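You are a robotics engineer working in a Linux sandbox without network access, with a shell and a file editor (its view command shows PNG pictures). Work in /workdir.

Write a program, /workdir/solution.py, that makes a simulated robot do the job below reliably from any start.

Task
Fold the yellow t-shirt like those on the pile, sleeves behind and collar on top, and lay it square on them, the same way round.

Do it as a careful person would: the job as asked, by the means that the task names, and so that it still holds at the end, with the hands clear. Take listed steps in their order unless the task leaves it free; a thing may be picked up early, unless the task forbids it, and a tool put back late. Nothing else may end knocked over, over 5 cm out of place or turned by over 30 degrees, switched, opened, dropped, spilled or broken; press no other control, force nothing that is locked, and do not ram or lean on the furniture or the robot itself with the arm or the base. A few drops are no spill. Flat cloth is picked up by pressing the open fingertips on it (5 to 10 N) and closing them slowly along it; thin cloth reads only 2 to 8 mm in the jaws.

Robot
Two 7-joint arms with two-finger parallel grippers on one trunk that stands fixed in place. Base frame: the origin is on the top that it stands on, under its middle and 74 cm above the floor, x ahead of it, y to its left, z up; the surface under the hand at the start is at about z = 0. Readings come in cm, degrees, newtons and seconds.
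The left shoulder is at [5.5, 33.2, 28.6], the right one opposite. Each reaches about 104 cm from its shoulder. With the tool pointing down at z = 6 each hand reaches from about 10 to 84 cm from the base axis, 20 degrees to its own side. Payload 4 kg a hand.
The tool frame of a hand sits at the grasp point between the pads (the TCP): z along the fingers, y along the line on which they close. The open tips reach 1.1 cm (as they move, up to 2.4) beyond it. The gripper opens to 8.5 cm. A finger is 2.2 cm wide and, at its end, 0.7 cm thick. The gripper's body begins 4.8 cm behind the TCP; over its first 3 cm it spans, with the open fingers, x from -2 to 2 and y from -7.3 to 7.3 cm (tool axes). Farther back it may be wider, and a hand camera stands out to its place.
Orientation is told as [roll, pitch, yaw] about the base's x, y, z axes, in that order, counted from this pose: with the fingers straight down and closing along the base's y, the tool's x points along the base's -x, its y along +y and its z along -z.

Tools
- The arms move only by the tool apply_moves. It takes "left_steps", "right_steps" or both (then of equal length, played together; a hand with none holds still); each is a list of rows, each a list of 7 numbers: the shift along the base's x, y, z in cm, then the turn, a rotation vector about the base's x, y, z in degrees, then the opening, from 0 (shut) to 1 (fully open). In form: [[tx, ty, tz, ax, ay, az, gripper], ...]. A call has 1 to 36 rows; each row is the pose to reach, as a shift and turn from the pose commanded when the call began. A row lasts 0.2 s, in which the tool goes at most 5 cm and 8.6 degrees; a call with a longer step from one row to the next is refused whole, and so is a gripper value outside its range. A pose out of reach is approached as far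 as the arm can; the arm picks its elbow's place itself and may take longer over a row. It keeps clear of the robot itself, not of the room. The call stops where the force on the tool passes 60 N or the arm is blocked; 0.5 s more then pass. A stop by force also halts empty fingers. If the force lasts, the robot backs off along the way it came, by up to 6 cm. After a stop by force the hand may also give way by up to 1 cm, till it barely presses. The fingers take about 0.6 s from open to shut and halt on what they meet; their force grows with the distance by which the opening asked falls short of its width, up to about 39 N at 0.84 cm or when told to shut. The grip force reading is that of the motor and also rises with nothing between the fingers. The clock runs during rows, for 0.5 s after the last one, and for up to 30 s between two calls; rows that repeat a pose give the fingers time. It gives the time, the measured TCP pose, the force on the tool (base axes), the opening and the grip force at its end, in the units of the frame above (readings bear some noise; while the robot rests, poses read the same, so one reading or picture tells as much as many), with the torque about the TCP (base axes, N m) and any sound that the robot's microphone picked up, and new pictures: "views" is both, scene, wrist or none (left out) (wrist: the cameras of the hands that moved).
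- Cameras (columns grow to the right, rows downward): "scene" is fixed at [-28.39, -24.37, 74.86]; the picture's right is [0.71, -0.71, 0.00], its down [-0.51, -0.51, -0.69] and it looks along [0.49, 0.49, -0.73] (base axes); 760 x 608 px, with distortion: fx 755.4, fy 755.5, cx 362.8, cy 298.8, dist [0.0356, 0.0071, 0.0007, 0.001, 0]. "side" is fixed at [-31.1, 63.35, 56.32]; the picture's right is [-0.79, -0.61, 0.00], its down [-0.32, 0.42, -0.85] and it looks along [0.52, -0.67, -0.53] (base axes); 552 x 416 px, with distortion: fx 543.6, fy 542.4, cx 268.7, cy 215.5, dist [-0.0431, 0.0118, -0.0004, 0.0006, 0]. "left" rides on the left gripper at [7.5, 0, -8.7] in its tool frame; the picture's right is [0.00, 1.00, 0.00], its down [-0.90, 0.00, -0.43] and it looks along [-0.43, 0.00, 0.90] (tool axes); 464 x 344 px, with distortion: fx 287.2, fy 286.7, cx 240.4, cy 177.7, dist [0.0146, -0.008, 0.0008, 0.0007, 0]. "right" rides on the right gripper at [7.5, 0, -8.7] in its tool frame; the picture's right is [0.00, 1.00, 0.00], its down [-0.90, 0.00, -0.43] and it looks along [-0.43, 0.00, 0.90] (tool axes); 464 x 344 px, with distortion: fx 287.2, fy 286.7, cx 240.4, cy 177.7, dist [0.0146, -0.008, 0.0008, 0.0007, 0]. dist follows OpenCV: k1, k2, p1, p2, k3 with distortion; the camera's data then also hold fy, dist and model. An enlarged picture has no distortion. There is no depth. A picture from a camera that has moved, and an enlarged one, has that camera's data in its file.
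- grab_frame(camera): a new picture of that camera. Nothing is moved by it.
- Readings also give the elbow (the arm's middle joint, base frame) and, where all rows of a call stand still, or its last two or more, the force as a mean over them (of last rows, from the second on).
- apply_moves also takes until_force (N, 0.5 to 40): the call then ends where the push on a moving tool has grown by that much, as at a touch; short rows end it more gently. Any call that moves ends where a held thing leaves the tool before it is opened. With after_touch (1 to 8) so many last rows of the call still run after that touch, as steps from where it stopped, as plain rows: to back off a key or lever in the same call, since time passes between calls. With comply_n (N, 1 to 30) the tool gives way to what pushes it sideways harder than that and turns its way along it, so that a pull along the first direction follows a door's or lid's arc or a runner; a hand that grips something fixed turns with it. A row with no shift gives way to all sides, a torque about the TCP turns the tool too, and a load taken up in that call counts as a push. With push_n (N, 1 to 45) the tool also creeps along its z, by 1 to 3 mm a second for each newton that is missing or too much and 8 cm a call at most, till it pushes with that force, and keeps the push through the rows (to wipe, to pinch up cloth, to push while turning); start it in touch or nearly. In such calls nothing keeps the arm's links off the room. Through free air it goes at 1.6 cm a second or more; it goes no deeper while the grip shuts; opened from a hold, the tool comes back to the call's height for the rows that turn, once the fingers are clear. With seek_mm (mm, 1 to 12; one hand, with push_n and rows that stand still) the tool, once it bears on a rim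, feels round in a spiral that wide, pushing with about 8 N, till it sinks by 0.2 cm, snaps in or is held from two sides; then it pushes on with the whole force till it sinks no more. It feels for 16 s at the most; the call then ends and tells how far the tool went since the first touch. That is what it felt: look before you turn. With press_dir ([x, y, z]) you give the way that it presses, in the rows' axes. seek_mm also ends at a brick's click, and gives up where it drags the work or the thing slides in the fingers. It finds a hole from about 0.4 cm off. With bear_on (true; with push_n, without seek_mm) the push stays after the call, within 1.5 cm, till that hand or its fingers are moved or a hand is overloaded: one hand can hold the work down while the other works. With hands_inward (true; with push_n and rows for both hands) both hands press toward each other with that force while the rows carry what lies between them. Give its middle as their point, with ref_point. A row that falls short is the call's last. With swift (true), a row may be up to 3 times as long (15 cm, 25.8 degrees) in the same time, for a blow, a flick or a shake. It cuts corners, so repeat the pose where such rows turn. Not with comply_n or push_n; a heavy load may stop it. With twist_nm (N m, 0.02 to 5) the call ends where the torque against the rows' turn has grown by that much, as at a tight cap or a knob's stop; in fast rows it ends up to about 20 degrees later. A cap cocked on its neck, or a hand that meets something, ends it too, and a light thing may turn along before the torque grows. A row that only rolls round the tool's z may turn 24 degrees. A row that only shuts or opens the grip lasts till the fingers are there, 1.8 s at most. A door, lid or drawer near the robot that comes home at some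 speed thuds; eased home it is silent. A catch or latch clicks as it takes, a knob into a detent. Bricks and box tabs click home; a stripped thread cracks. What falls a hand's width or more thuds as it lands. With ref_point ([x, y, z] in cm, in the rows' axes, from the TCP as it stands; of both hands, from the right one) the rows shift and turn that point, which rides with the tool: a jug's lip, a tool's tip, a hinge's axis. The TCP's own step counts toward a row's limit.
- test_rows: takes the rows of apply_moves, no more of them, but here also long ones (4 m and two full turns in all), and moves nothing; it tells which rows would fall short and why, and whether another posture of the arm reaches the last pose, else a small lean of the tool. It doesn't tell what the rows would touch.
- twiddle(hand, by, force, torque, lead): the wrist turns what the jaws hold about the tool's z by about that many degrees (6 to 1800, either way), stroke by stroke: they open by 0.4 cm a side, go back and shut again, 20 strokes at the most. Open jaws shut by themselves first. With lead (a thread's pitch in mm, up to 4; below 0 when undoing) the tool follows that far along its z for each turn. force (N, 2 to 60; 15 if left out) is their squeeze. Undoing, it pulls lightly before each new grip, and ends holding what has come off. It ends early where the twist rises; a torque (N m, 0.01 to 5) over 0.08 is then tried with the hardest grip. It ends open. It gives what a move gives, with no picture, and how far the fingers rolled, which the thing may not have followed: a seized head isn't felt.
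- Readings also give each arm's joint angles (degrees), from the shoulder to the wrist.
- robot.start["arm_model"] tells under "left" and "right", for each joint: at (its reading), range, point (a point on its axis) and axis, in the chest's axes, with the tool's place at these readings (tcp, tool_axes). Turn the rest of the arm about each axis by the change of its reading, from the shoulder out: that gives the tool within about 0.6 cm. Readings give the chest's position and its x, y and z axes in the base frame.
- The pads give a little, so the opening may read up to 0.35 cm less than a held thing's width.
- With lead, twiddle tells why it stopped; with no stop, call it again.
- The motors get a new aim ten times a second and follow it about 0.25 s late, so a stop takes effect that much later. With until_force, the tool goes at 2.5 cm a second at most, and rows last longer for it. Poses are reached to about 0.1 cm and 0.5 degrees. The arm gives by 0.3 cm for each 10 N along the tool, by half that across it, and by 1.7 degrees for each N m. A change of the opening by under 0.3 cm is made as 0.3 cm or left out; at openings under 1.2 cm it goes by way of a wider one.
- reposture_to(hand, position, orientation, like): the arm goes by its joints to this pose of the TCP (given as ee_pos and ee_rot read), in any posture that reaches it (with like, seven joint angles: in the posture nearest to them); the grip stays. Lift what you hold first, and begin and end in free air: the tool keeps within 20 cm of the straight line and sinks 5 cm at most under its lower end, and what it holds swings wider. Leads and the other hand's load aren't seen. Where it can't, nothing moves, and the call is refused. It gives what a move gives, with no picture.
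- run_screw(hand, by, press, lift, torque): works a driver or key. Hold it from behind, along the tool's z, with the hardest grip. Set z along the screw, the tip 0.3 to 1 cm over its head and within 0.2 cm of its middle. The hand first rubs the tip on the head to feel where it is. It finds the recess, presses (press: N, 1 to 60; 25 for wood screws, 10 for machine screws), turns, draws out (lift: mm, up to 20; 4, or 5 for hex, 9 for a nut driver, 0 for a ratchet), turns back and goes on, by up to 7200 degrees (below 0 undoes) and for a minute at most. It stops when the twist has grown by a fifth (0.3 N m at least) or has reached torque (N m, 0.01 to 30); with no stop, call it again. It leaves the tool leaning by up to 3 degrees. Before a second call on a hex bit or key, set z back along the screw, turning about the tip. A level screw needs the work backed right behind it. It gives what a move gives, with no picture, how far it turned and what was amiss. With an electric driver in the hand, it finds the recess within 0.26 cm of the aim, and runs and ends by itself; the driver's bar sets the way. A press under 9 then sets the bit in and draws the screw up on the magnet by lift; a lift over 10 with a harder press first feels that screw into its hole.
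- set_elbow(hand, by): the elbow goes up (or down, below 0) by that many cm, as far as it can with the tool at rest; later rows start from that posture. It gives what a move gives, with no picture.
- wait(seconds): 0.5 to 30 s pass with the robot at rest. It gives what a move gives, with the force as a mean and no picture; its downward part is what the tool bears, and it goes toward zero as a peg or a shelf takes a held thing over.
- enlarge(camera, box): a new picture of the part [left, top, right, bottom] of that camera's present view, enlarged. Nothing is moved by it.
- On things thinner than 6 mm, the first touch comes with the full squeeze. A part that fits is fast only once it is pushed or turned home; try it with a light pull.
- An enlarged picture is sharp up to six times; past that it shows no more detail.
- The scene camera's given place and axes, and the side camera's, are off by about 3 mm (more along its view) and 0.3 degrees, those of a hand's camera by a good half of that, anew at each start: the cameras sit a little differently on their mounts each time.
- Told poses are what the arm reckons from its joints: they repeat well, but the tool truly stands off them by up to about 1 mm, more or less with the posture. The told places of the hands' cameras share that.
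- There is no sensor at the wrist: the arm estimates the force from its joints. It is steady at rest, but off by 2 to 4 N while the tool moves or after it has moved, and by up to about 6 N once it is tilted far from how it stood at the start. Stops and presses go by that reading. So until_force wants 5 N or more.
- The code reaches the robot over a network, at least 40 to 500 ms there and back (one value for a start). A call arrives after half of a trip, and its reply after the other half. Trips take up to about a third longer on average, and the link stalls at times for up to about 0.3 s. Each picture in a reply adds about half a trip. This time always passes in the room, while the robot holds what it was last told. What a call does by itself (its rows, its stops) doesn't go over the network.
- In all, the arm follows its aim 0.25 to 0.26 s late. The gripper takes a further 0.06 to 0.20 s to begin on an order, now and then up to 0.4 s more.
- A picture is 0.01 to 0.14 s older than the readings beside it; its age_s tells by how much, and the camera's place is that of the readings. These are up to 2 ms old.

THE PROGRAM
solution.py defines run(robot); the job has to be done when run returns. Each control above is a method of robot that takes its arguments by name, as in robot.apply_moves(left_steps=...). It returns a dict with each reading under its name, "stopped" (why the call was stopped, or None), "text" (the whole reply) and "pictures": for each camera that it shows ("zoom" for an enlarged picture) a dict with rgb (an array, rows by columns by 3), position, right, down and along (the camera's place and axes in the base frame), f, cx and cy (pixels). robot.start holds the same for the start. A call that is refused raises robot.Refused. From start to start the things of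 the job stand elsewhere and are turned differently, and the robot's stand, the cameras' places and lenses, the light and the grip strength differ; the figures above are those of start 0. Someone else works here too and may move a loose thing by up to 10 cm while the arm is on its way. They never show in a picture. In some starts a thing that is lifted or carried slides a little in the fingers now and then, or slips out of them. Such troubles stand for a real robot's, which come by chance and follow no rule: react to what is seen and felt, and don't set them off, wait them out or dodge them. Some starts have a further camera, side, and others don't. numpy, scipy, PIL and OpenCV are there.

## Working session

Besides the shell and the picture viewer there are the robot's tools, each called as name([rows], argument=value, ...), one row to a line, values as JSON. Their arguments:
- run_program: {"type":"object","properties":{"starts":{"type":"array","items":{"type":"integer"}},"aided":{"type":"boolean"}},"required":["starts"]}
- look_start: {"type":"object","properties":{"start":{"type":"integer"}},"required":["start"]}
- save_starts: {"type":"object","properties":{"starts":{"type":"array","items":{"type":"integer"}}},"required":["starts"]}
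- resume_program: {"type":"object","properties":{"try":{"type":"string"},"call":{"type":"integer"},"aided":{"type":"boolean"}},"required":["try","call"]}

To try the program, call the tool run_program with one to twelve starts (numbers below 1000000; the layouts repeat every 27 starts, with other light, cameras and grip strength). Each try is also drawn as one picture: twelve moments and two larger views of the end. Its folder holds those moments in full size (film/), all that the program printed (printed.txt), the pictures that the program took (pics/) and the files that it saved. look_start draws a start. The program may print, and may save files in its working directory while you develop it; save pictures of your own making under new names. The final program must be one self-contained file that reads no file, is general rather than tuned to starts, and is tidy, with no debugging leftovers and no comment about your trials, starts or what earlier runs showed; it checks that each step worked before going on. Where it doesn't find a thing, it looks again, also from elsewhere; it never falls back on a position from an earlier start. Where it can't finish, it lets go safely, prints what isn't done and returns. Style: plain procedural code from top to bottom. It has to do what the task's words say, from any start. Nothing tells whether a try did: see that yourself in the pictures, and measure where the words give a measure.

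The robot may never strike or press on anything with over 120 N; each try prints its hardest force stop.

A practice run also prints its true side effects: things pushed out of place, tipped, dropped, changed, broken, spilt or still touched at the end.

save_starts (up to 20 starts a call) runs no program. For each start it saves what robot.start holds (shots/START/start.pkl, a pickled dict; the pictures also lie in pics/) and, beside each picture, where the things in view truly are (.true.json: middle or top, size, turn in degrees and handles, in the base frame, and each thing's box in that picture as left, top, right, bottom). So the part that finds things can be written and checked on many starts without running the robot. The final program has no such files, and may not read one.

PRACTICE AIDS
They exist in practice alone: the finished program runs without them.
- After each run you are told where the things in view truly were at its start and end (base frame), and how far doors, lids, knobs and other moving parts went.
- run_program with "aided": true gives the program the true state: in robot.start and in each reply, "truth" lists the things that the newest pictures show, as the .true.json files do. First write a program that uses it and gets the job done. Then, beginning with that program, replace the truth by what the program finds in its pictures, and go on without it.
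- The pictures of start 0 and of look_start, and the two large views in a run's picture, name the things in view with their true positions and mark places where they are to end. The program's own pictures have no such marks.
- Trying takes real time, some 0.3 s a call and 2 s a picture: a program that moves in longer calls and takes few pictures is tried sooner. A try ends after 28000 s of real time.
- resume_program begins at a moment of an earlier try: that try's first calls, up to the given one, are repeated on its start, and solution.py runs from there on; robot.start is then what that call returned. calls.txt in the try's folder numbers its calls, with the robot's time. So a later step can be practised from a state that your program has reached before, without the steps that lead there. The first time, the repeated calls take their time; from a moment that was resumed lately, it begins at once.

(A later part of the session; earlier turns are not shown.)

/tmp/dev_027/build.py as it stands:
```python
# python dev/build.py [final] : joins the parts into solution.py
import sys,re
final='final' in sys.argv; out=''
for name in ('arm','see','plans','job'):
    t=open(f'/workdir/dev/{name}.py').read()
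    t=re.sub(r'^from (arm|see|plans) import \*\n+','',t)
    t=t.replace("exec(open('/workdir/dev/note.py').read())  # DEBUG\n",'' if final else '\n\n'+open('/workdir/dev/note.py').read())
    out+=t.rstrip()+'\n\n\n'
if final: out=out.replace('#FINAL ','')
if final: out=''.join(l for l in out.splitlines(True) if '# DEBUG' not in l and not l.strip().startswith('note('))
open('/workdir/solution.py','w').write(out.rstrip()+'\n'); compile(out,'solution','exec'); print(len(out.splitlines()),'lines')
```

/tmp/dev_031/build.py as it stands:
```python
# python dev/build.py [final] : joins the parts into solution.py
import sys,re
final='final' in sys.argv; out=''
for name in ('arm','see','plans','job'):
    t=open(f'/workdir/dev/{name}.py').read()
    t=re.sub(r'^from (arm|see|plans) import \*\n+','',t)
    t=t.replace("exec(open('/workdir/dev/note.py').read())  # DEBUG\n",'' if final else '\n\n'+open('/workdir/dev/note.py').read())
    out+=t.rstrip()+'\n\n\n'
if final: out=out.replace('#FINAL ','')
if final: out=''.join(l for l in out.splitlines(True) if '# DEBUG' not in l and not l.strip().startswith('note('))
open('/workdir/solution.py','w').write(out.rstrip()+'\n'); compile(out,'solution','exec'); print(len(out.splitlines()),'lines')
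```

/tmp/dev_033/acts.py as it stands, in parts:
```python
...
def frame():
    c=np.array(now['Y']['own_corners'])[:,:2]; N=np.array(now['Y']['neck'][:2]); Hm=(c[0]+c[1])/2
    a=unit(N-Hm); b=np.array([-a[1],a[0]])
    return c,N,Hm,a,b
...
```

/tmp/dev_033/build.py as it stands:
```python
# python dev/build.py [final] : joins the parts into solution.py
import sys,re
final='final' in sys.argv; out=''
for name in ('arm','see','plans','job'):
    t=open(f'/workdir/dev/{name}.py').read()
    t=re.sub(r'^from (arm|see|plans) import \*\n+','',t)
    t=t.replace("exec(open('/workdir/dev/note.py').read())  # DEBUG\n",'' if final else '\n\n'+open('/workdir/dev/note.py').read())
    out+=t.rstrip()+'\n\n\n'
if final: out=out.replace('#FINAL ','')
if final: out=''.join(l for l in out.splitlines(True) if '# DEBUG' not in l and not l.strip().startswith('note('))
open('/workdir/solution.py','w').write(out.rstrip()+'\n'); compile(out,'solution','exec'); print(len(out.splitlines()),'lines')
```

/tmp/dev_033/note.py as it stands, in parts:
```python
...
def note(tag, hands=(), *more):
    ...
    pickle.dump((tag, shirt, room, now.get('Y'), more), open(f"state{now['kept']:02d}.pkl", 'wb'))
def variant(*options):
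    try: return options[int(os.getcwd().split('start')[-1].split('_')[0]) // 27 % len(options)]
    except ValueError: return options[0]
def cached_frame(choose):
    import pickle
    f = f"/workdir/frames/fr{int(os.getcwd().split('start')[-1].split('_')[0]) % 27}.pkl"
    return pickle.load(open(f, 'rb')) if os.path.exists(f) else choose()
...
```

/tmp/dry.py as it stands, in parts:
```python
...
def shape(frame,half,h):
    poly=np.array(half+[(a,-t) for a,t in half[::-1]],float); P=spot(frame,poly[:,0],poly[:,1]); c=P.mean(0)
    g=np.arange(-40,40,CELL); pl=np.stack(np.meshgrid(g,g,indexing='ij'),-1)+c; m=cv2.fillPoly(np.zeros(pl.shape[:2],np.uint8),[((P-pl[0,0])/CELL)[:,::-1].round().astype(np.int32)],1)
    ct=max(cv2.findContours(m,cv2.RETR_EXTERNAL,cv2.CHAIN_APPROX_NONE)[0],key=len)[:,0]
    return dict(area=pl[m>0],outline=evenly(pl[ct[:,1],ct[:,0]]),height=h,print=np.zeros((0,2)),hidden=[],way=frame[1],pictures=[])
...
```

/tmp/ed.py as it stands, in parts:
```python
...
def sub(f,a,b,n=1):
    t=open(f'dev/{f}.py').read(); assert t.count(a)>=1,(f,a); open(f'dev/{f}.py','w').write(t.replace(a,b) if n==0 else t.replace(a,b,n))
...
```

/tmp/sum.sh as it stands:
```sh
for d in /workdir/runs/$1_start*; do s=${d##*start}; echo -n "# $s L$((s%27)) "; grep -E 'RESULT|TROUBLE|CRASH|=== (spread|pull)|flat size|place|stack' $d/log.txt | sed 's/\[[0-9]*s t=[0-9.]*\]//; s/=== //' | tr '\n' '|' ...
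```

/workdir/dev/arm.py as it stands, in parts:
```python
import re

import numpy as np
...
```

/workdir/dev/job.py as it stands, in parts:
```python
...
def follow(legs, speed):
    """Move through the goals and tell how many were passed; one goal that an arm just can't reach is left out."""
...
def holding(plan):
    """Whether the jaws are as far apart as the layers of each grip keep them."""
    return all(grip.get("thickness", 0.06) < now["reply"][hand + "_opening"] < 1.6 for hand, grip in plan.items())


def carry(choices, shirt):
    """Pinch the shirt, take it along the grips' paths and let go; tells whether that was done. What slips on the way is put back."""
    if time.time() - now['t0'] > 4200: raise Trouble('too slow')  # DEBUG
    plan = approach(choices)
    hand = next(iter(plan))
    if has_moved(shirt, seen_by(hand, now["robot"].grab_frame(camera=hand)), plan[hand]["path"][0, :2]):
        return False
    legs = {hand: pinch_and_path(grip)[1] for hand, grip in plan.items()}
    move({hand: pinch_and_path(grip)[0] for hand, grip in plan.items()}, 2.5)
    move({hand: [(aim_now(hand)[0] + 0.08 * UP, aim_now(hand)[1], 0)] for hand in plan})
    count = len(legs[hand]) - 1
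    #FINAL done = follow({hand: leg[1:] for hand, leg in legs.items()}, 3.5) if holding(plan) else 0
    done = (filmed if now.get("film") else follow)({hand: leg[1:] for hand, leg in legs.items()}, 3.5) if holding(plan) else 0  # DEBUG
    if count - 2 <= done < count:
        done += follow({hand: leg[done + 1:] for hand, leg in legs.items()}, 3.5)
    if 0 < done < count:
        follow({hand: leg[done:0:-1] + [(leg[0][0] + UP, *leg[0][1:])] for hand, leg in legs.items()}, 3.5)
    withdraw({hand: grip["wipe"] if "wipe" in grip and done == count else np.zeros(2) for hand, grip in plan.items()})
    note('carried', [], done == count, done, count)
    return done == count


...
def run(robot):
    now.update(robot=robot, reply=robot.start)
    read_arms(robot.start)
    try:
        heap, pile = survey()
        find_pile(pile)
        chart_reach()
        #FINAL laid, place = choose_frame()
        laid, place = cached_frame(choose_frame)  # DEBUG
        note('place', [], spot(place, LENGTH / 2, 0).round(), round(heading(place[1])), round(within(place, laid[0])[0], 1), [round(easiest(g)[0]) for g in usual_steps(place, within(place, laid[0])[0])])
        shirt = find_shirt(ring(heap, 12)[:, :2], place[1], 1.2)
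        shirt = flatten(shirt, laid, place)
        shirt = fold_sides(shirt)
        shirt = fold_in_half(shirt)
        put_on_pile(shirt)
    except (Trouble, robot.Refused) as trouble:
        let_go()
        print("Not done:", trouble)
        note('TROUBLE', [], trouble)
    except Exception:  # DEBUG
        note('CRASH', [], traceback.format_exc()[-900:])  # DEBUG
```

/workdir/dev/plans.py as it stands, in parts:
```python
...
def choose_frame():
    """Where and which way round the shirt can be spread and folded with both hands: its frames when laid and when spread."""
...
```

```bash
cd /workdir; cat > /tmp/e2.py <<'E'
import sys; sys.path.insert(0,'/tmp')
from ed import *
sub('arm','import re\n','''"""Fold the yellow t-shirt and lay it square on the pile.

The hands' cameras map the table and find the pile and the shirt. The shirt is hung up by its sleeves and spread face down where both hands
reach it; its sides are folded in and its hem up to the shoulders; then it is turned over onto the pile. A look follows each step.
Lengths are in cm and angles in degrees, in the base frame.
"""
import re
''')
sub('job','''    except (Trouble, robot.Refused) as trouble:
''','''    #FINAL except (Trouble, robot.Refused, ValueError, IndexError) as trouble:
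    except (Trouble, robot.Refused) as trouble:  # DEBUG
''')
sub('job','''    #FINAL done = follow({hand: leg[1:] for hand, leg in legs.items()}, 3.5) if holding(plan) else 0
    done = (filmed if now.get("film") else follow)({hand: leg[1:] for hand, leg in legs.items()}, 3.5) if holding(plan) else 0  # DEBUG
''','''    done = follow({hand: leg[1:] for hand, leg in legs.items()}, 3.5) if holding(plan) else 0
''')
sub('job','''        #FINAL laid, place = choose_frame()
        laid, place = cached_frame(choose_frame)  # DEBUG
''','''        laid, place = choose_frame()
''')
t=open('dev/note.py').read(); open('dev/note.py','w').write(t[:t.index('def variant')])
E
python /tmp/e2.py; python dev/build.py final; python -m pyflakes solution.py 2>&1 | head; python - <<'E'
import ast,re
src=open('/workdir/solution.py').read(); tree=ast.parse(src)
names=[n.name for n in tree.body if isinstance(n,(ast.FunctionDef,ast.ClassDef))]+[t.id for n in tree.body if isinstance(n,ast.Assign) for t in n.targets if isinstance(t,ast.Name)]
print('unused:',[n for n in names if len(re.findall(r'\b'+n+r'\b',src))<2])
for f in [n for n in ast.walk(tree) if isinstance(n,ast.FunctionDef)]:
    st={x.id for x in ast.walk(f) if isinstance(x,ast.Name) and isinstance(x.ctx,ast.Store)}|{a.arg for a in f.args.args}
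    ld={x.id for x in ast.walk(f) if isinstance(x,ast.Name) and isinstance(x.ctx,ast.Load)}
    if st-ld-{'_'}: print(f.name, st-ld-{'_'})
print(max(map(len,src.splitlines())), sum(len(l)>160 for l in src.splitlines()))
print(re.findall(r'.*(?:time\.|traceback|os\.|DEBUG|FINAL|dbg).*',src))
E
python dev/build.py
```

```text
1509 lines
python3.13: No module named pyflakes
unused: ['run']
look_at {'cost'}
find_wall {'row'}
approach {'cost'}
179 3
[]
1569 lines
```

run_program(starts=[783,784,785,786,787,788,789,790,791,792,793,794])

```text
start 783: the program ran to its end; ended at 599 s after 228 calls; force stops 0; side effects: none; picture: runs/035_start783/film.png
truly, at the start (base frame, cm): yellow t-shirt middle [-14.4, 10.9, 2.3], its own corners (two of the hem, then the upper outer ends) [[-19.4, 3.3, 0.2], [-10.3, 4.0, 1.5], [-4.3, 8.4, 1.1], [-23.9, 15.8, 0.1]], the middle of its top edge [-4.3, 16.0, 1.4], 24% lying open; folded white t-shirt middle [24.2, -2.7, 3.0], turned -53.0 degrees; folded teal t-shirt middle [24.3, -2.1, 1.0], turned -55.0 degrees
truly, at the end (base frame, cm): yellow t-shirt middle [24.7, -3.3, 5.5], its own corners (two of the hem, then the upper outer ends) [[27.7, 8.9, 4.6], [31.8, 0.2, 5.9], [33.2, -7.4, 4.3], [21.5, 5.6, 5.4]], the middle of its top edge [33.1, 1.1, 5.1], 27% lying open; folded white t-shirt middle [24.2, -2.7, 3.0], turned -53.0 degrees; folded teal t-shirt middle [24.3, -2.1, 1.0], turned -55.0 degrees

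start 784: the program ran to its end; ended at 705 s after 252 calls; force stops 0; side effects: none; picture: runs/035_start784/film.png
truly, at the start (base frame, cm): yellow t-shirt middle [-18.1, 10.8, 2.3], its own corners (two of the hem, then the upper outer ends) [[-22.9, 3.1, 0.2], [-13.8, 4.0, 1.5], [-7.9, 8.7, 1.1], [-27.8, 15.4, 0.1]], the middle of its top edge [-8.2, 16.2, 1.4], 24% lying open; folded white t-shirt middle [22.4, -3.3, 3.0], turned -63.0 degrees; folded teal t-shirt middle [22.4, -2.9, 1.0], turned -66.0 degrees
truly, at the end (base frame, cm): yellow t-shirt middle [22.0, -3.2, 5.6], its own corners (two of the hem, then the upper outer ends) [[27.3, 6.5, 4.7], [27.9, -3.8, 4.7], [24.7, 2.5, 5.4], [27.9, -7.8, 5.9]], the middle of its top edge [31.3, 2.0, 3.7], 28% lying open; folded white t-shirt middle [22.4, -3.3, 3.0], turned -63.0 degrees; folded teal t-shirt middle [22.4, -2.9, 1.0], turned -66.0 degrees
truly, parts that move: door turns from 0 (shut) to 100 (open) degrees: 0 at the start, 0 to 0 on the way, 0 at the end

start 785: the program ran to its end; ended at 779 s after 312 calls; force stops 0; side effects: none; picture: runs/035_start785/film.png
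truly, at the start (base frame, cm): yellow t-shirt middle [12.6, -12.8, 2.3], its own corners (two of the hem, then the upper outer ends) [[6.7, -19.7, 0.2], [15.9, -20.2, 1.5], [22.4, -16.4, 1.1], [3.7, -6.8, 0.1]], the middle of its top edge [23.1, -8.9, 1.4], 24% lying open; folded white t-shirt middle [41.9, -21.6, 3.0], turned -34.0 degrees; folded teal t-shirt middle [41.5, -20.6, 1.0], turned -37.0 degrees
truly, at the end (base frame, cm): yellow t-shirt middle [42.0, -22.3, 5.8], its own corners (two of the hem, then the upper outer ends) [[38.8, -17.5, 5.0], [49.1, -20.4, 4.7], [46.9, -19.8, 4.2], [40.3, -13.8, 4.2]], the middle of its top edge [50.9, -15.2, 3.7], 30% lying open; folded white t-shirt middle [41.9, -21.6, 3.0], turned -34.0 degrees; folded teal t-shirt middle [41.5, -20.6, 1.0], turned -37.0 degrees

start 786: the program ran to its end; ended at 588 s after 234 calls; force stops 0; side effects: none; picture: runs/035_start786/film.png
truly, at the start (base frame, cm): yellow t-shirt middle [-14.7, 13.8, 2.3], its own corners (two of the hem, then the upper outer ends) [[-20.4, 6.7, 0.2], [-11.2, 6.5, 1.5], [-4.8, 10.4, 1.1], [-23.7, 19.6, 0.1]], the middle of its top edge [-4.2, 17.9, 1.4], 24% lying open; folded white t-shirt middle [22.4, -3.6, 3.0], turned -65.0 degrees; folded teal t-shirt middle [22.4, -3.2, 1.0], turned -68.0 degrees
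truly, at the end (base frame, cm): yellow t-shirt middle [20.9, -4.5, 5.7], its own corners (two of the hem, then the upper outer ends) [[25.9, 4.0, 5.6], [29.3, -4.0, 4.8], [28.0, -7.9, 5.2], [20.4, -3.7, 5.0]], the middle of its top edge [30.4, -0.5, 4.2], 27% lying open; folded white t-shirt middle [22.3, -3.6, 3.0], turned -65.0 degrees; folded teal t-shirt middle [22.4, -3.2, 1.0], turned -68.0 degrees

start 787: the program ran to its end; ended at 57 s after 24 calls; force stops 0; side effects: none; picture: runs/035_start787/film.png
truly, at the start (base frame, cm): yellow t-shirt middle [10.9, -12.7, 2.3], its own corners (two of the hem, then the upper outer ends) [[5.4, -20.0, 0.2], [14.5, -19.9, 1.5], [20.8, -15.8, 1.1], [1.7, -7.2, 0.1]], the middle of its top edge [21.2, -8.3, 1.4], 24% lying open; folded white t-shirt middle [43.1, -23.8, 3.0], turned -11.0 degrees; folded teal t-shirt middle [42.8, -23.5, 1.0], turned -13.0 degrees
truly, at the end (base frame, cm): yellow t-shirt middle [10.9, -12.7, 2.3], its own corners (two of the hem, then the upper outer ends) [[5.4, -20.0, 0.2], [14.5, -19.9, 1.5], [20.8, -15.8, 1.1], [1.7, -7.2, 0.1]], the middle of its top edge [21.2, -8.3, 1.4], 24% lying open
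Not done: the arm was stopped on its way

start 788: the program ran to its end; ended at 500 s after 186 calls; force stops 0; side effects: none; picture: runs/035_start788/film.png
truly, at the start (base frame, cm): yellow t-shirt middle [13.5, 16.2, 2.3], its own corners (two of the hem, then the upper outer ends) [[4.6, 14.3, 0.2], [11.5, 8.3, 1.5], [18.9, 7.3, 1.1], [10.0, 26.3, 0.1]], the middle of its top edge [24.2, 12.8, 1.4], 24% lying open; folded white t-shirt middle [29.8, -20.3, 3.0], turned -63.0 degrees; folded teal t-shirt middle [29.9, -19.5, 1.0], turned -66.0 degrees
truly, at the end (base frame, cm): yellow t-shirt middle [29.2, -20.9, 5.6], its own corners (two of the hem, then the upper outer ends) [[34.5, -18.2, 4.2], [36.3, -22.9, 4.5], [32.8, -19.1, 5.8], [35.0, -22.5, 5.2]], the middle of its top edge [39.1, -16.0, 3.8], 28% lying open; folded white t-shirt middle [29.8, -20.3, 3.0], turned -63.0 degrees; folded teal t-shirt middle [29.9, -19.5, 1.0], turned -66.0 degrees

start 789: the program ran to its end; ended at 549 s after 209 calls; force stops 0; side effects: none; picture: runs/035_start789/film.png
truly, at the start (base frame, cm): yellow t-shirt middle [9.9, -13.3, 2.3], its own corners (two of the hem, then the upper outer ends) [[5.0, -21.0, 0.2], [14.1, -20.2, 1.5], [20.1, -15.7, 1.1], [0.3, -8.6, 0.1]], the middle of its top edge [19.9, -8.1, 1.4], 24% lying open; folded white t-shirt middle [41.2, -22.5, 3.0], turned -26.0 degrees; folded teal t-shirt middle [40.6, -21.5, 1.0], turned -29.0 degrees
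truly, at the end (base frame, cm): yellow t-shirt middle [41.6, -22.4, 5.4], its own corners (two of the hem, then the upper outer ends) [[36.2, -12.0, 2.6], [52.6, -20.7, 4.1], [43.3, -21.1, 5.2], [47.0, -20.7, 6.2]], the middle of its top edge [45.0, -12.8, 3.6], 31% lying open; folded white t-shirt middle [41.2, -22.5, 3.0], turned -26.0 degrees; folded teal t-shirt middle [40.6, -21.5, 1.0], turned -29.0 degrees

start 790: the program ran to its end; ended at 491 s after 171 calls; force stops 0; side effects: none; picture: runs/035_start790/film.png
truly, at the start (base frame, cm): yellow t-shirt middle [13.1, 14.3, 2.3], its own corners (two of the hem, then the upper outer ends) [[4.1, 13.2, 0.2], [10.5, 6.7, 1.5], [17.9, 5.1, 1.1], [10.5, 24.7, 0.1]], the middle of its top edge [23.5, 10.0, 1.4], 24% lying open; folded white t-shirt middle [28.7, -22.3, 3.0], turned -103.0 degrees; folded teal t-shirt middle [29.1, -21.9, 1.0], turned -106.0 degrees
truly, at the end (base frame, cm): yellow t-shirt middle [26.9, -22.2, 5.5], its own corners (two of the hem, then the upper outer ends) [[34.5, -21.0, 4.9], [31.6, -26.7, 4.9], [32.0, -20.3, 6.4], [29.8, -26.5, 5.4]], the middle of its top edge [37.2, -26.0, 4.2], 28% lying open; folded white t-shirt middle [28.7, -22.3, 3.0], turned -103.0 degrees; folded teal t-shirt middle [29.1, -21.9, 1.0], turned -106.0 degrees
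truly, parts that move: door turns from 0 (shut) to 100 (open) degrees: 0 at the start, 0 to 0 on the way, 0 at the end

start 791: the program ran to its end; ended at 708 s after 291 calls; force stops 0; side effects: none; picture: runs/035_start791/film.png
truly, at the start (base frame, cm): yellow t-shirt middle [-10.2, 11.3, 2.3], its own corners (two of the hem, then the upper outer ends) [[-16.1, 4.4, 0.2], [-7.0, 4.0, 1.5], [-0.5, 7.7, 1.1], [-19.2, 17.3, 0.1]], the middle of its top edge [0.3, 15.2, 1.4], 24% lying open; folded white t-shirt middle [28.2, -8.2, 3.0], turned -41.0 degrees; folded teal t-shirt middle [28.1, -7.3, 1.0], turned -43.0 degrees
truly, at the end (base frame, cm): yellow t-shirt middle [28.0, -7.7, 5.4], its own corners (two of the hem, then the upper outer ends) [[25.9, 3.7, 3.2], [38.7, -7.5, 4.9], [32.6, -4.4, 4.5], [26.8, -1.9, 4.8]], the middle of its top edge [33.9, 0.6, 3.4], 29% lying open; folded white t-shirt middle [28.2, -8.2, 3.0], turned -41.0 degrees; folded teal t-shirt middle [28.1, -7.3, 1.0], turned -43.0 degrees

start 792: the program ran to its end; ended at 540 s after 192 calls; force stops 0; side effects: none; picture: runs/035_start792/film.png
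truly, at the start (base frame, cm): yellow t-shirt middle [8.5, -14.7, 2.3], its own corners (two of the hem, then the upper outer ends) [[3.9, -22.5, 0.2], [12.9, -21.4, 1.5], [18.7, -16.6, 1.1], [-1.4, -10.4, 0.1]], the middle of its top edge [18.2, -9.1, 1.4], 24% lying open; folded white t-shirt middle [43.6, -20.8, 3.0], turned -31.0 degrees; folded teal t-shirt middle [43.2, -19.8, 1.0], turned -34.0 degrees
truly, at the end (base frame, cm): yellow t-shirt middle [42.6, -22.0, 5.6], its own corners (two of the hem, then the upper outer ends) [[43.2, -16.4, 4.4], [50.6, -18.8, 4.8], [44.3, -20.2, 4.8], [48.0, -21.8, 6.7]], the middle of its top edge [47.8, -12.3, 4.2], 28% lying open; folded white t-shirt middle [43.6, -20.8, 3.0], turned -31.0 degrees; folded teal t-shirt middle [43.2, -19.8, 1.0], turned -34.0 degrees

start 793: the program ran to its end; ended at 464 s after 149 calls; force stops 0; side effects: none; picture: runs/035_start793/film.png
truly, at the start (base frame, cm): yellow t-shirt middle [12.3, 15.6, 2.3], its own corners (two of the hem, then the upper outer ends) [[3.3, 14.3, 0.2], [9.9, 7.9, 1.5], [17.3, 6.4, 1.1], [9.5, 26.0, 0.1]], the middle of its top edge [22.8, 11.5, 1.4], 24% lying open; folded white t-shirt middle [28.9, -18.3, 3.0], turned -102.0 degrees; folded teal t-shirt middle [29.4, -17.9, 1.0], turned -104.0 degrees
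truly, at the end (base frame, cm): yellow t-shirt middle [27.4, -18.7, 5.7], its own corners (two of the hem, then the upper outer ends) [[36.9, -16.8, 5.2], [33.8, -21.6, 4.8], [31.4, -14.5, 6.4], [29.0, -24.8, 5.7]], the middle of its top edge [36.4, -20.5, 4.2], 25% lying open; folded white t-shirt middle [28.9, -18.3, 3.0], turned -102.0 degrees; folded teal t-shirt middle [29.4, -17.9, 1.0], turned -104.0 degrees

start 794: the program ran to its end; ended at 634 s after 236 calls; force stops 0; side effects: none; picture: runs/035_start794/film.png
truly, at the start (base frame, cm): yellow t-shirt middle [5.7, -13.9, 2.3], its own corners (two of the hem, then the upper outer ends) [[1.5, -21.9, 0.2], [10.5, -20.4, 1.5], [16.0, -15.4, 1.1], [-4.3, -10.0, 0.1]], the middle of its top edge [15.2, -7.9, 1.4], 24% lying open; folded white t-shirt middle [42.2, -21.5, 3.0], turned -42.0 degrees; folded teal t-shirt middle [42.3, -20.7, 1.0], turned -45.0 degrees
truly, at the end (base frame, cm): yellow t-shirt middle [41.7, -22.2, 5.7], its own corners (two of the hem, then the upper outer ends) [[44.7, -13.4, 4.5], [46.9, -18.4, 4.6], [49.6, -23.9, 5.2], [38.6, -16.1, 5.8]], the middle of its top edge [46.9, -15.4, 4.2], 26% lying open; folded white t-shirt middle [42.2, -21.5, 3.0], turned -42.0 degrees; folded teal t-shirt middle [42.3, -20.7, 1.0], turned -45.0 degrees
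```

```bash
cd /workdir; bash /tmp/sum.sh 035; export OMP_NUM_THREADS=1 OPENBLAS_NUM_THREADS=1; python dev/states.py 035 '-1:' 36 330 4; cut -c1-260 runs/035_start787/log.txt | tail -30; tail -5 runs/035_start787/calls.txt
```

```text
# 783 L0  place [-27. 25.] 53 6.0 [10, 9, 9, 10, 7] | spread [ 5.9 -1.2] 2 | pull 2.4 | flat size [37.4 29.4] [-1.3 0. ] | stack [18.9 17.5] | RESULT [-0.3 -0.6 -0.7 0.7] -4 [19. 18.6] out 1.5 |
# 784 L1  place [-25. 21.] 53 6.0 [9, 9, 8, 4, 13] | spread [ 6.2 -1.7] 3 | flat size [36.9 43.6] [0. 1.] | stack [18.3 15.5] | RESULT [ 0.2 -0.7 -0.1 -0.4] -2 [19.8 17.5] out 0.5 |
# 785 L2  place [25. -3.] 53 9.5 [18, 9, 17, 23, 15] | spread [ 9.1 -0.3] 5 | pull -6 | pull 13.2 | pull -6 | pull -6 | pull 13.4 | flat size [37.4 33.1] [-1. 2.7] | stack [18.9 17.4] | RESULT [ 0.4 0.6 0.2 -0.3] 1 [21.4 18.6] out 0.9 |
# 786 L3  place [-25. 21.] 53 6.0 [10, 9, 8, 5, 13] | spread [ 5.2 -3.1] 3 | pull 3.1 | flat size [37.7 33.1] [-0.6 2.2] | stack [18.9 16.4] | RESULT [-1.2 0.5 0.1 0.1] 3 [19.5 18.5] out 0.7 |
# 787 L4  TROUBLE the arm was stopped on its way |
# 788 L5  place [29. 9.] 172 6.0 [6, 4, 8, 2, 9] | spread [ 5.9 -0.7] 1 | flat size [37. 43.7] [-0.2 0.6] | stack [18.5 16.5] | RESULT [ 0.1 -0.4 -0.6 -0.1] 2 [20.1 17.4] out 0.4 |
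# 789 L6  place [25. -3.] 53 9.5 [21, 12, 17, 23, 11] | spread [9.4 1.7] 1 | flat size [38.6 42.9] [-1.4 0. ] | stack [19.6 18.3] | RESULT [ 0.1 -0.7 0.4 0.9] 0 [19.6 20.3] out 0.7 |
# 790 L7  place [27. 9.] 165 6.0 [8, 4, 9, 3, 8] | spread [6.7 0.9] -1 | flat size [36.3 43.8] [0.6 1.3] | stack [18. 16.7] | RESULT [-0.6 0.4 -1.2 0.1] -4 [19.9 17.1] out 0.3 |
# 791 L8  place [-25. 23.] 53 6.0 [10, 8, 8, 7, 10] | spread [ 5.5 -1.4] 3 | pull 5.6 | pull -6 | flat size [36.3 36.1] [0.3 2.6] | stack [18.2 16. ] | RESULT [ 0.2 -0.5 0.6 -0.3] 3 [19.8 18.8] out 0.6 |
# 792 L9  place [23. -3.] 60 9.5 [18, 17, 12, 21, 7] | spread [ 8.8 -1.3] 3 | flat size [36.9 43.1] [0.7 1.1] | stack [19.3 15.9] | RESULT [-0. 0.1 -0.6 -0.8] 1 [20.3 17. ] out 0.5 |
# 793 L10  place [29. 11.] 165 6.0 [8, 3, 9, 4, 18] | spread [7. 1.] 2 | flat size [36.9 43.6] [-0.2 1. ] | stack [19.2 15.8] | RESULT [-1.1 0.1 -1.9 -0.4] -1 [19.2 16. ] out 0.4 |
# 794 L11  place [23. -5.] 60 9.5 [18, 15, 11, 19, 14] | spread [7.9 0.2] 0 | pull -6 | pull 13.8 | pull -6 | flat size [36.5 32.7] [-0.2 1.2] | stack [18.1 17.1] | RESULT [-0.6 -0.3 -0.6 -0. ] 1 [19.2 17.6] out 0.3 |
[11s t=15.4] hop right [133, -12, 6, 77, 37, 99, -55] 
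[11s t=15.4] look right 10.0 
[12s t=16.8] move True 
     right [5.49, -1.18, 58.34] [3.9, 36.9, -118.1] F [-0.8, 0.1, 0.0] open 8.48 [125, -12, 1, 77, 35, 98, -53]
[14s t=18.3] move True 
     right [5.49, -1.19, 58.33] [3.9, 36.9, -118.1] F [-1.1, 0.1, 0.2] open 3.16 [125, -12, 1, 77, 35, 98, -53]
[25s t=33.5] hop left [61, 11, -1, 53, -5, 106, -154] 
[25s t=33.5] look left 12.1 
[28s t=34.9] move True 
     left [23.39, -4.94, 52.89] [0.1, -10.4, -90.2] F [0.8, 1.5, 0.3] open 8.53 [60, 11, -2, 53, -5, 106, -154]
[30s t=36.2] move True 
     left [23.39, -4.94, 52.88] [0.1, -10.4, -90.2] F [0.8, 1.5, 0.3] open 3.21 [60, 11, -2, 53, -5, 106, -154]
[30s t=36.2] NO WAY {'left': ([60.0, 11.0, -2.0, 53.0, -5.0, 106.0, -154.0], [67.0, 18.0, -10.0, 62.0, -33.0, 94.0, 68.0])} 
[30s t=36.2] no way to look left 2.5 
[33s t=39.2] hop right [134, -13, 0, 97, 0, 96, -89] 
[38s t=42.9] hop right [120, 3, -1, 138, 0, 38, -90] 
[49s t=54.1] hop left [83, 9, -5, 59, -22, 98, 56] 
[51s t=54.1] REFUSED left [ 80.  10. -10.  59. -21.  98.  55.] [ 92.  19.  -6.  47. -18.  98.  47.] [116.   4.  -6. 138.   1.  38. -91.] Refused: it found no way there; nothing moved 
[51s t=54.1] REFUSED left [ 80.  10. -10.  59. -21.  98.  55.] [ 86.  14.  -8.  53. -19.  98.  51.] [116.   4.  -6. 138.   1.  38. -91.] Refused: it found no way there; nothing moved 
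[51s t=54.1] REFUSED left [ 80.  10. -10.  59. -21.  98.  55.] [ 92.  19.  -6.  47. -18.  98.  47.] [116.   4.  -6. 138.   1.  38. -91.] Refused: it found no way there; nothing moved 
[51s t=54.1] REFUSED left [ 80.  10. -10.  59. -21.  98.  55.] [ 86.  14.  -8.  53. -19.  98.  51.] [116.   4.  -6. 138.   1.  38. -91.] Refused: it found no way there; nothing moved 
[52s t=55.4] hop right [120, 3, -1, 138, 0, 38, -90] 
[53s t=55.4] REFUSED left [ 80.  10. -10.  59. -21.  98.  55.] [ 92.  19.  -6.  47. -18.  98.  47.] [116.   4.  -6. 138.   1.  38. -91.] Refused: it found no way there; nothing moved 
[53s t=55.4] REFUSED left [ 80.  10. -10.  59. -21.  98.  55.] [ 86.  14.  -8.  53. -19.  98.  51.] [116.   4.  -6. 138.   1.  38. -91.] Refused: it found no way there; nothing moved 
[53s t=55.4] NO WAY {'left': ([80.0, 10.0, -10.0, 59.0, -21.0, 98.0, 55.0], [92.0, 19.0, -6.0, 47.0, -18.0, 98.0, 47.0]), 'right': ([116.0, 4.0, -6.0, 138.0, 1.0, 38.0, -91.0], [120.0, 3.0, -1.0, 138.0, 0.0, 38.0, -90.0])} 
[53s t=55.4] no way to look left 6.2 
[53s t=55.4] NO WAY {'right': ([116.0, 4.0, -6.0, 138.0, 1.0, 38.0, -91.0], [130.0, -28.0, -0.0, 85.0, -7.0, 105.0, -47.0])} 
[53s t=55.4] no way to look right 14.5 
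[54s t=56.8] hop left [65, 16, 0, 66, 0, 97, 90] ASTRAY 30 [ 79.  10. -10.  59. -20.  98.  56.] STOP stopped (left hand): the arm was blocked (arm near the other arm); the commanded pose is now the measured one
[54s t=56.8] TROUBLE the arm was stopped on its way 
14 39.2 s reposture_to
15 42.9 s reposture_to
16 54.1 s reposture_to
17 55.4 s reposture_to
18 56.8 s reposture_to
```

View /workdir/dev/v.png

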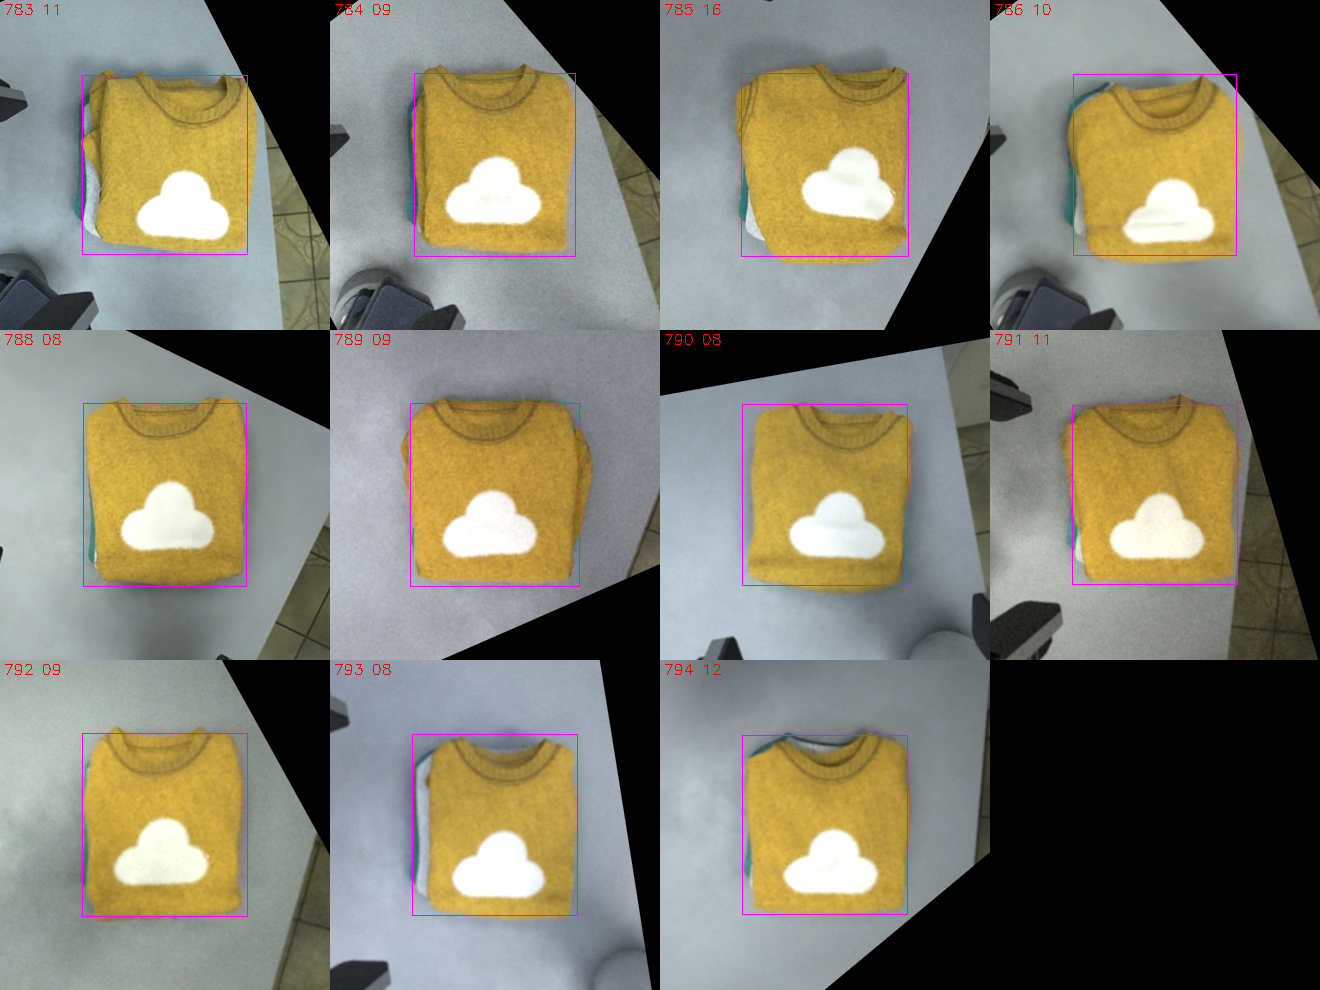

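View /workdir/runs/035_start787/film.png

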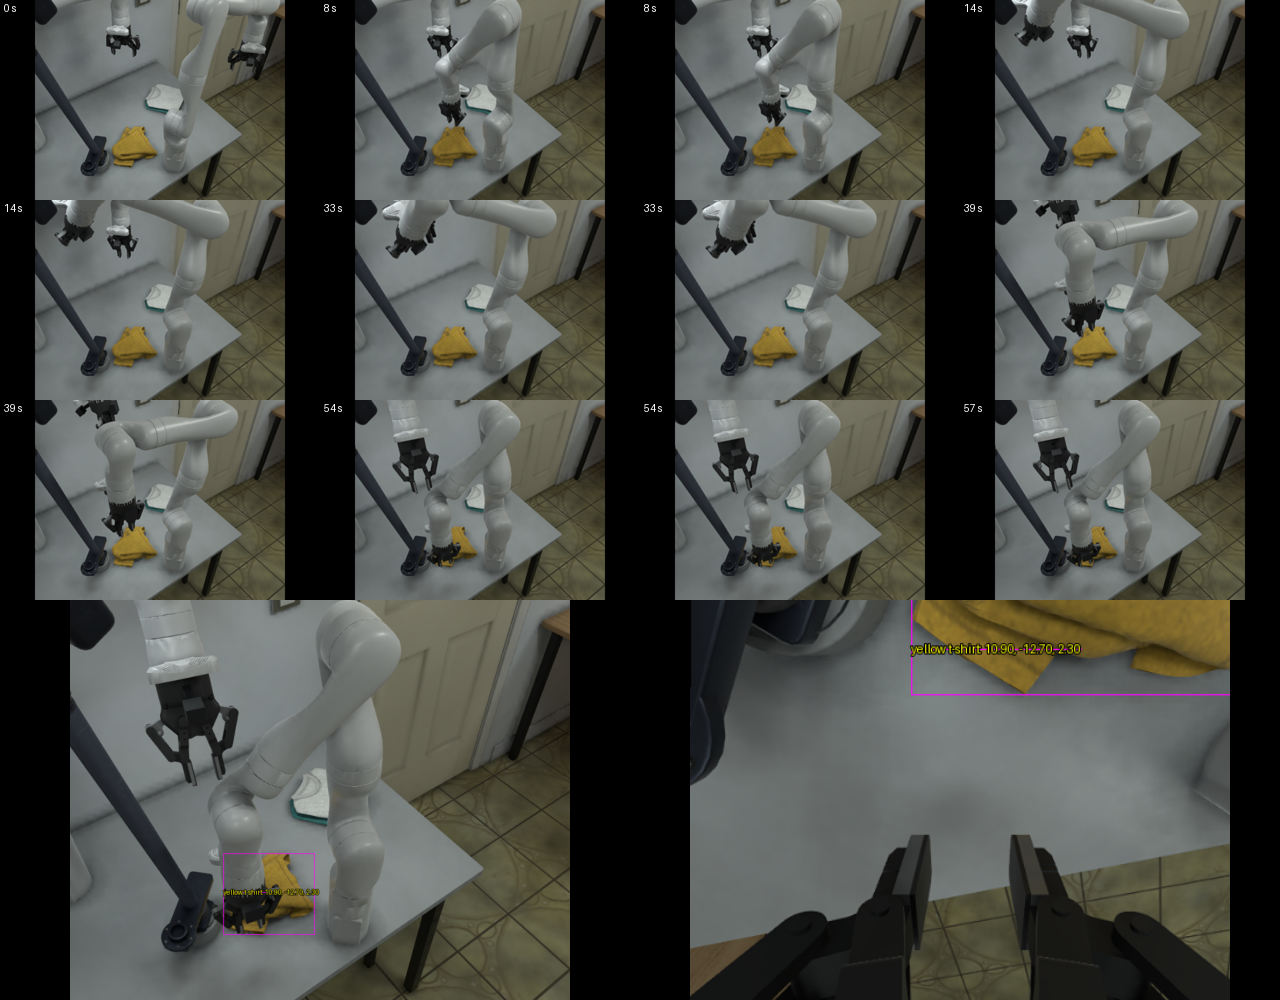

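```bash
cd /workdir; export OMP_NUM_THREADS=1 OPENBLAS_NUM_THREADS=1; python dev/states.py 035 '3:11' 52 235 1 783 786 791 794; cp dev/v.png /tmp/v1.png;  python dev/states.py 035 '2:14' 52 300 1 785; python - <<'E'
import cv2,numpy as np
a=cv2.imread('/workdir/dev/v.png'); b=np.vstack([a[:,:1800],a[:,1800:]]); c=cv2.imread('/tmp/v1.png')
W=max(b.shape[1],c.shape[1]); p=lambda x:np.pad(x,((0,0),(0,W-x.shape[1]),(0,0)))
cv2.imwrite('/workdir/dev/v.png',np.vstack([p(c),p(b)]))
E
for s in 783 785 786 791 794; do echo "# $s"; grep -E "=== (pull|side|half)|reached|spread size|\] neck" runs/035_start$s/log.txt | sed 's/^[^]]*] //' | cut -c1-150; done
```

```text
# 783
spread size [35.7 42.9] [0.5 1.8] True ahead 0.4 
=== pull 2.4 
spread size [37.4 29.4] [-1.3  0. ] True ahead 2.7 
neck [37.6  0.8] 
=== side -1 [8.9 6.6] 2 
neck [37.2  1.2] 
reached [ 6.5  6.7  6.8  6.8  7.   7.2  7.6  7.7  8.   8.2  8.4  8.5 10.  10.5
neck [37.2  1.1] 
=== side 1 [8.8 6.5] 2 
neck [37.9  1.1] 
reached [6.4 6.6 6.8 6.9 7.  7.  7.  7.1 7.1 7.2 7.2 7.2 7.1 7.3 7.6 7.6] 
=== half [38.  17.5] [12.8 13.6 14.  14.3 14.5 15.  15.5 15.6 16.6 17.7 16.8] 
# 785
spread size [35.6 40.9] [0.4 3.6] False ahead 1.0 
=== pull -6 
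spread size [35.7 40.4] [0.3 3.4] False ahead -7.2 
=== pull 13.2 
spread size [37.2 32.7] [-1.1  3.1] False ahead 8.7 
=== pull -6 
spread size [37.1 32.6] [-1.1  2.9] False ahead 1.0 
=== pull -6 
spread size [37.1 33. ] [-1.3  2.6] False ahead -7.4 
=== pull 13.4 
neck False 
=== side -1 [8.9 6.6] 2 
neck False 
reached [5.8 5.7 5.7 6.2 6.6 6.9 7.3 7.6 7.7 7.7 7.8 8.2 8.2 8.  7.9 7.7] 
neck False 
=== side 1 [9.4 6.6] 2 
neck False 
reached [8.3 8.4 8.6 8.8 8.9 9.1 9.2 9.3 9.4 9.6 9.7 9.7 9.8 9.7 9.7 9.7] 
=== half [36.8 17.1] [14.1 14.2 14.5 15.1 15.4 16.  16.4 16.9 17.4 17.1 16.8] 
# 786
spread size [36.5 41.6] [0.4 3.4] True ahead -0.7 
=== pull 3.1 
spread size [37.7 33.1] [-0.6  2.2] True ahead 3.2 
neck [36.9 -0.7] 
=== side -1 [8.9 6.6] 2 
neck [36.9  1.2] 
reached [6.4 6.6 6.9 7.2 7.5 7.5 7.5 7.5 7.6 7.7 7.7 7.8 8.3 9.  9.2 8.9] 
neck [36.9  0.9] 
=== side 1 [9.2 6.5] 2 
neck [37.1  1. ] 
reached [7.5 7.6 7.6 7.6 7.8 7.8 7.8 8.  7.9 8.  8.  7.9 8.  8.  8.  7.6] 
=== half [37.9 16.6] [14.3 14.5 14.6 14.8 15.1 15.3 15.4 15.4 15.8 16.9 16.3] 
# 791
spread size [34.5 40.7] [1.9 5. ] False ahead 0.4 
=== pull 5.6 
spread size [35.3 35.8] [1.1 3.5] True ahead 6.4 
=== pull -6 
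spread size [36.3 36.1] [0.3 2.6] True ahead -1.1 
neck [35.7  0.6] 
=== side -1 [8.9 6.6] 2 
neck [35.4  0.2] 
reached [6.5 6.5 6.6 6.7 6.7 6.8 6.9 6.9 6.9 6.9 6.9 6.9 6.9 7.2 7.3 7.2] 
neck [35.4  0.1] 
=== side 1 [9.9 6.6] 2 
neck [36.4  0.2] 
reached [8.  8.5 8.6 8.7 8.8 8.8 8.9 9.  9.  9.1 9.1 9.1 9.1 9.1 9.1 9.1] 
=== half [37.6 16. ] [14.3 15.2 15.4 15.6 15.6 15.6 15.5 15.4 15.5 15.9 16.2] 
# 794
spread size [35.4 41.6] [0.8 2.9] False ahead 0.3 
=== pull -6 
spread size [35.9 38. ] [0.2 2.2] False ahead -7.8 
=== pull 13.8 
spread size [36.5 32.9] [-0.1  1.5] True ahead 6.8 
=== pull -6 
spread size [36.5 32.7] [-0.2  1.2] True ahead -0.8 
neck [36.5  0.7] 
=== side -1 [8.9 6.6] 2 
neck [36.3  1.2] 
reached [6.8 7.  7.2 7.2 7.2 7.3 7.4 7.6 7.7 7.8 7.9 7.9 8.  8.2 8.3 8.2] 
neck [36.3  1. ] 
=== side 1 [9.3 6.4] 2 
neck [36.7 -0.1] 
reached [6.7 7.  7.1 7.1 7.3 7.5 7.7 7.8 8.  8.1 8.3 8.4 8.6 8.7 8.9 9.1] 
=== half [37.  17.3] [13.3 14.1 14.4 15.  15.2 15.6 16.  16.3 16.7 17.2 17.5] 
```

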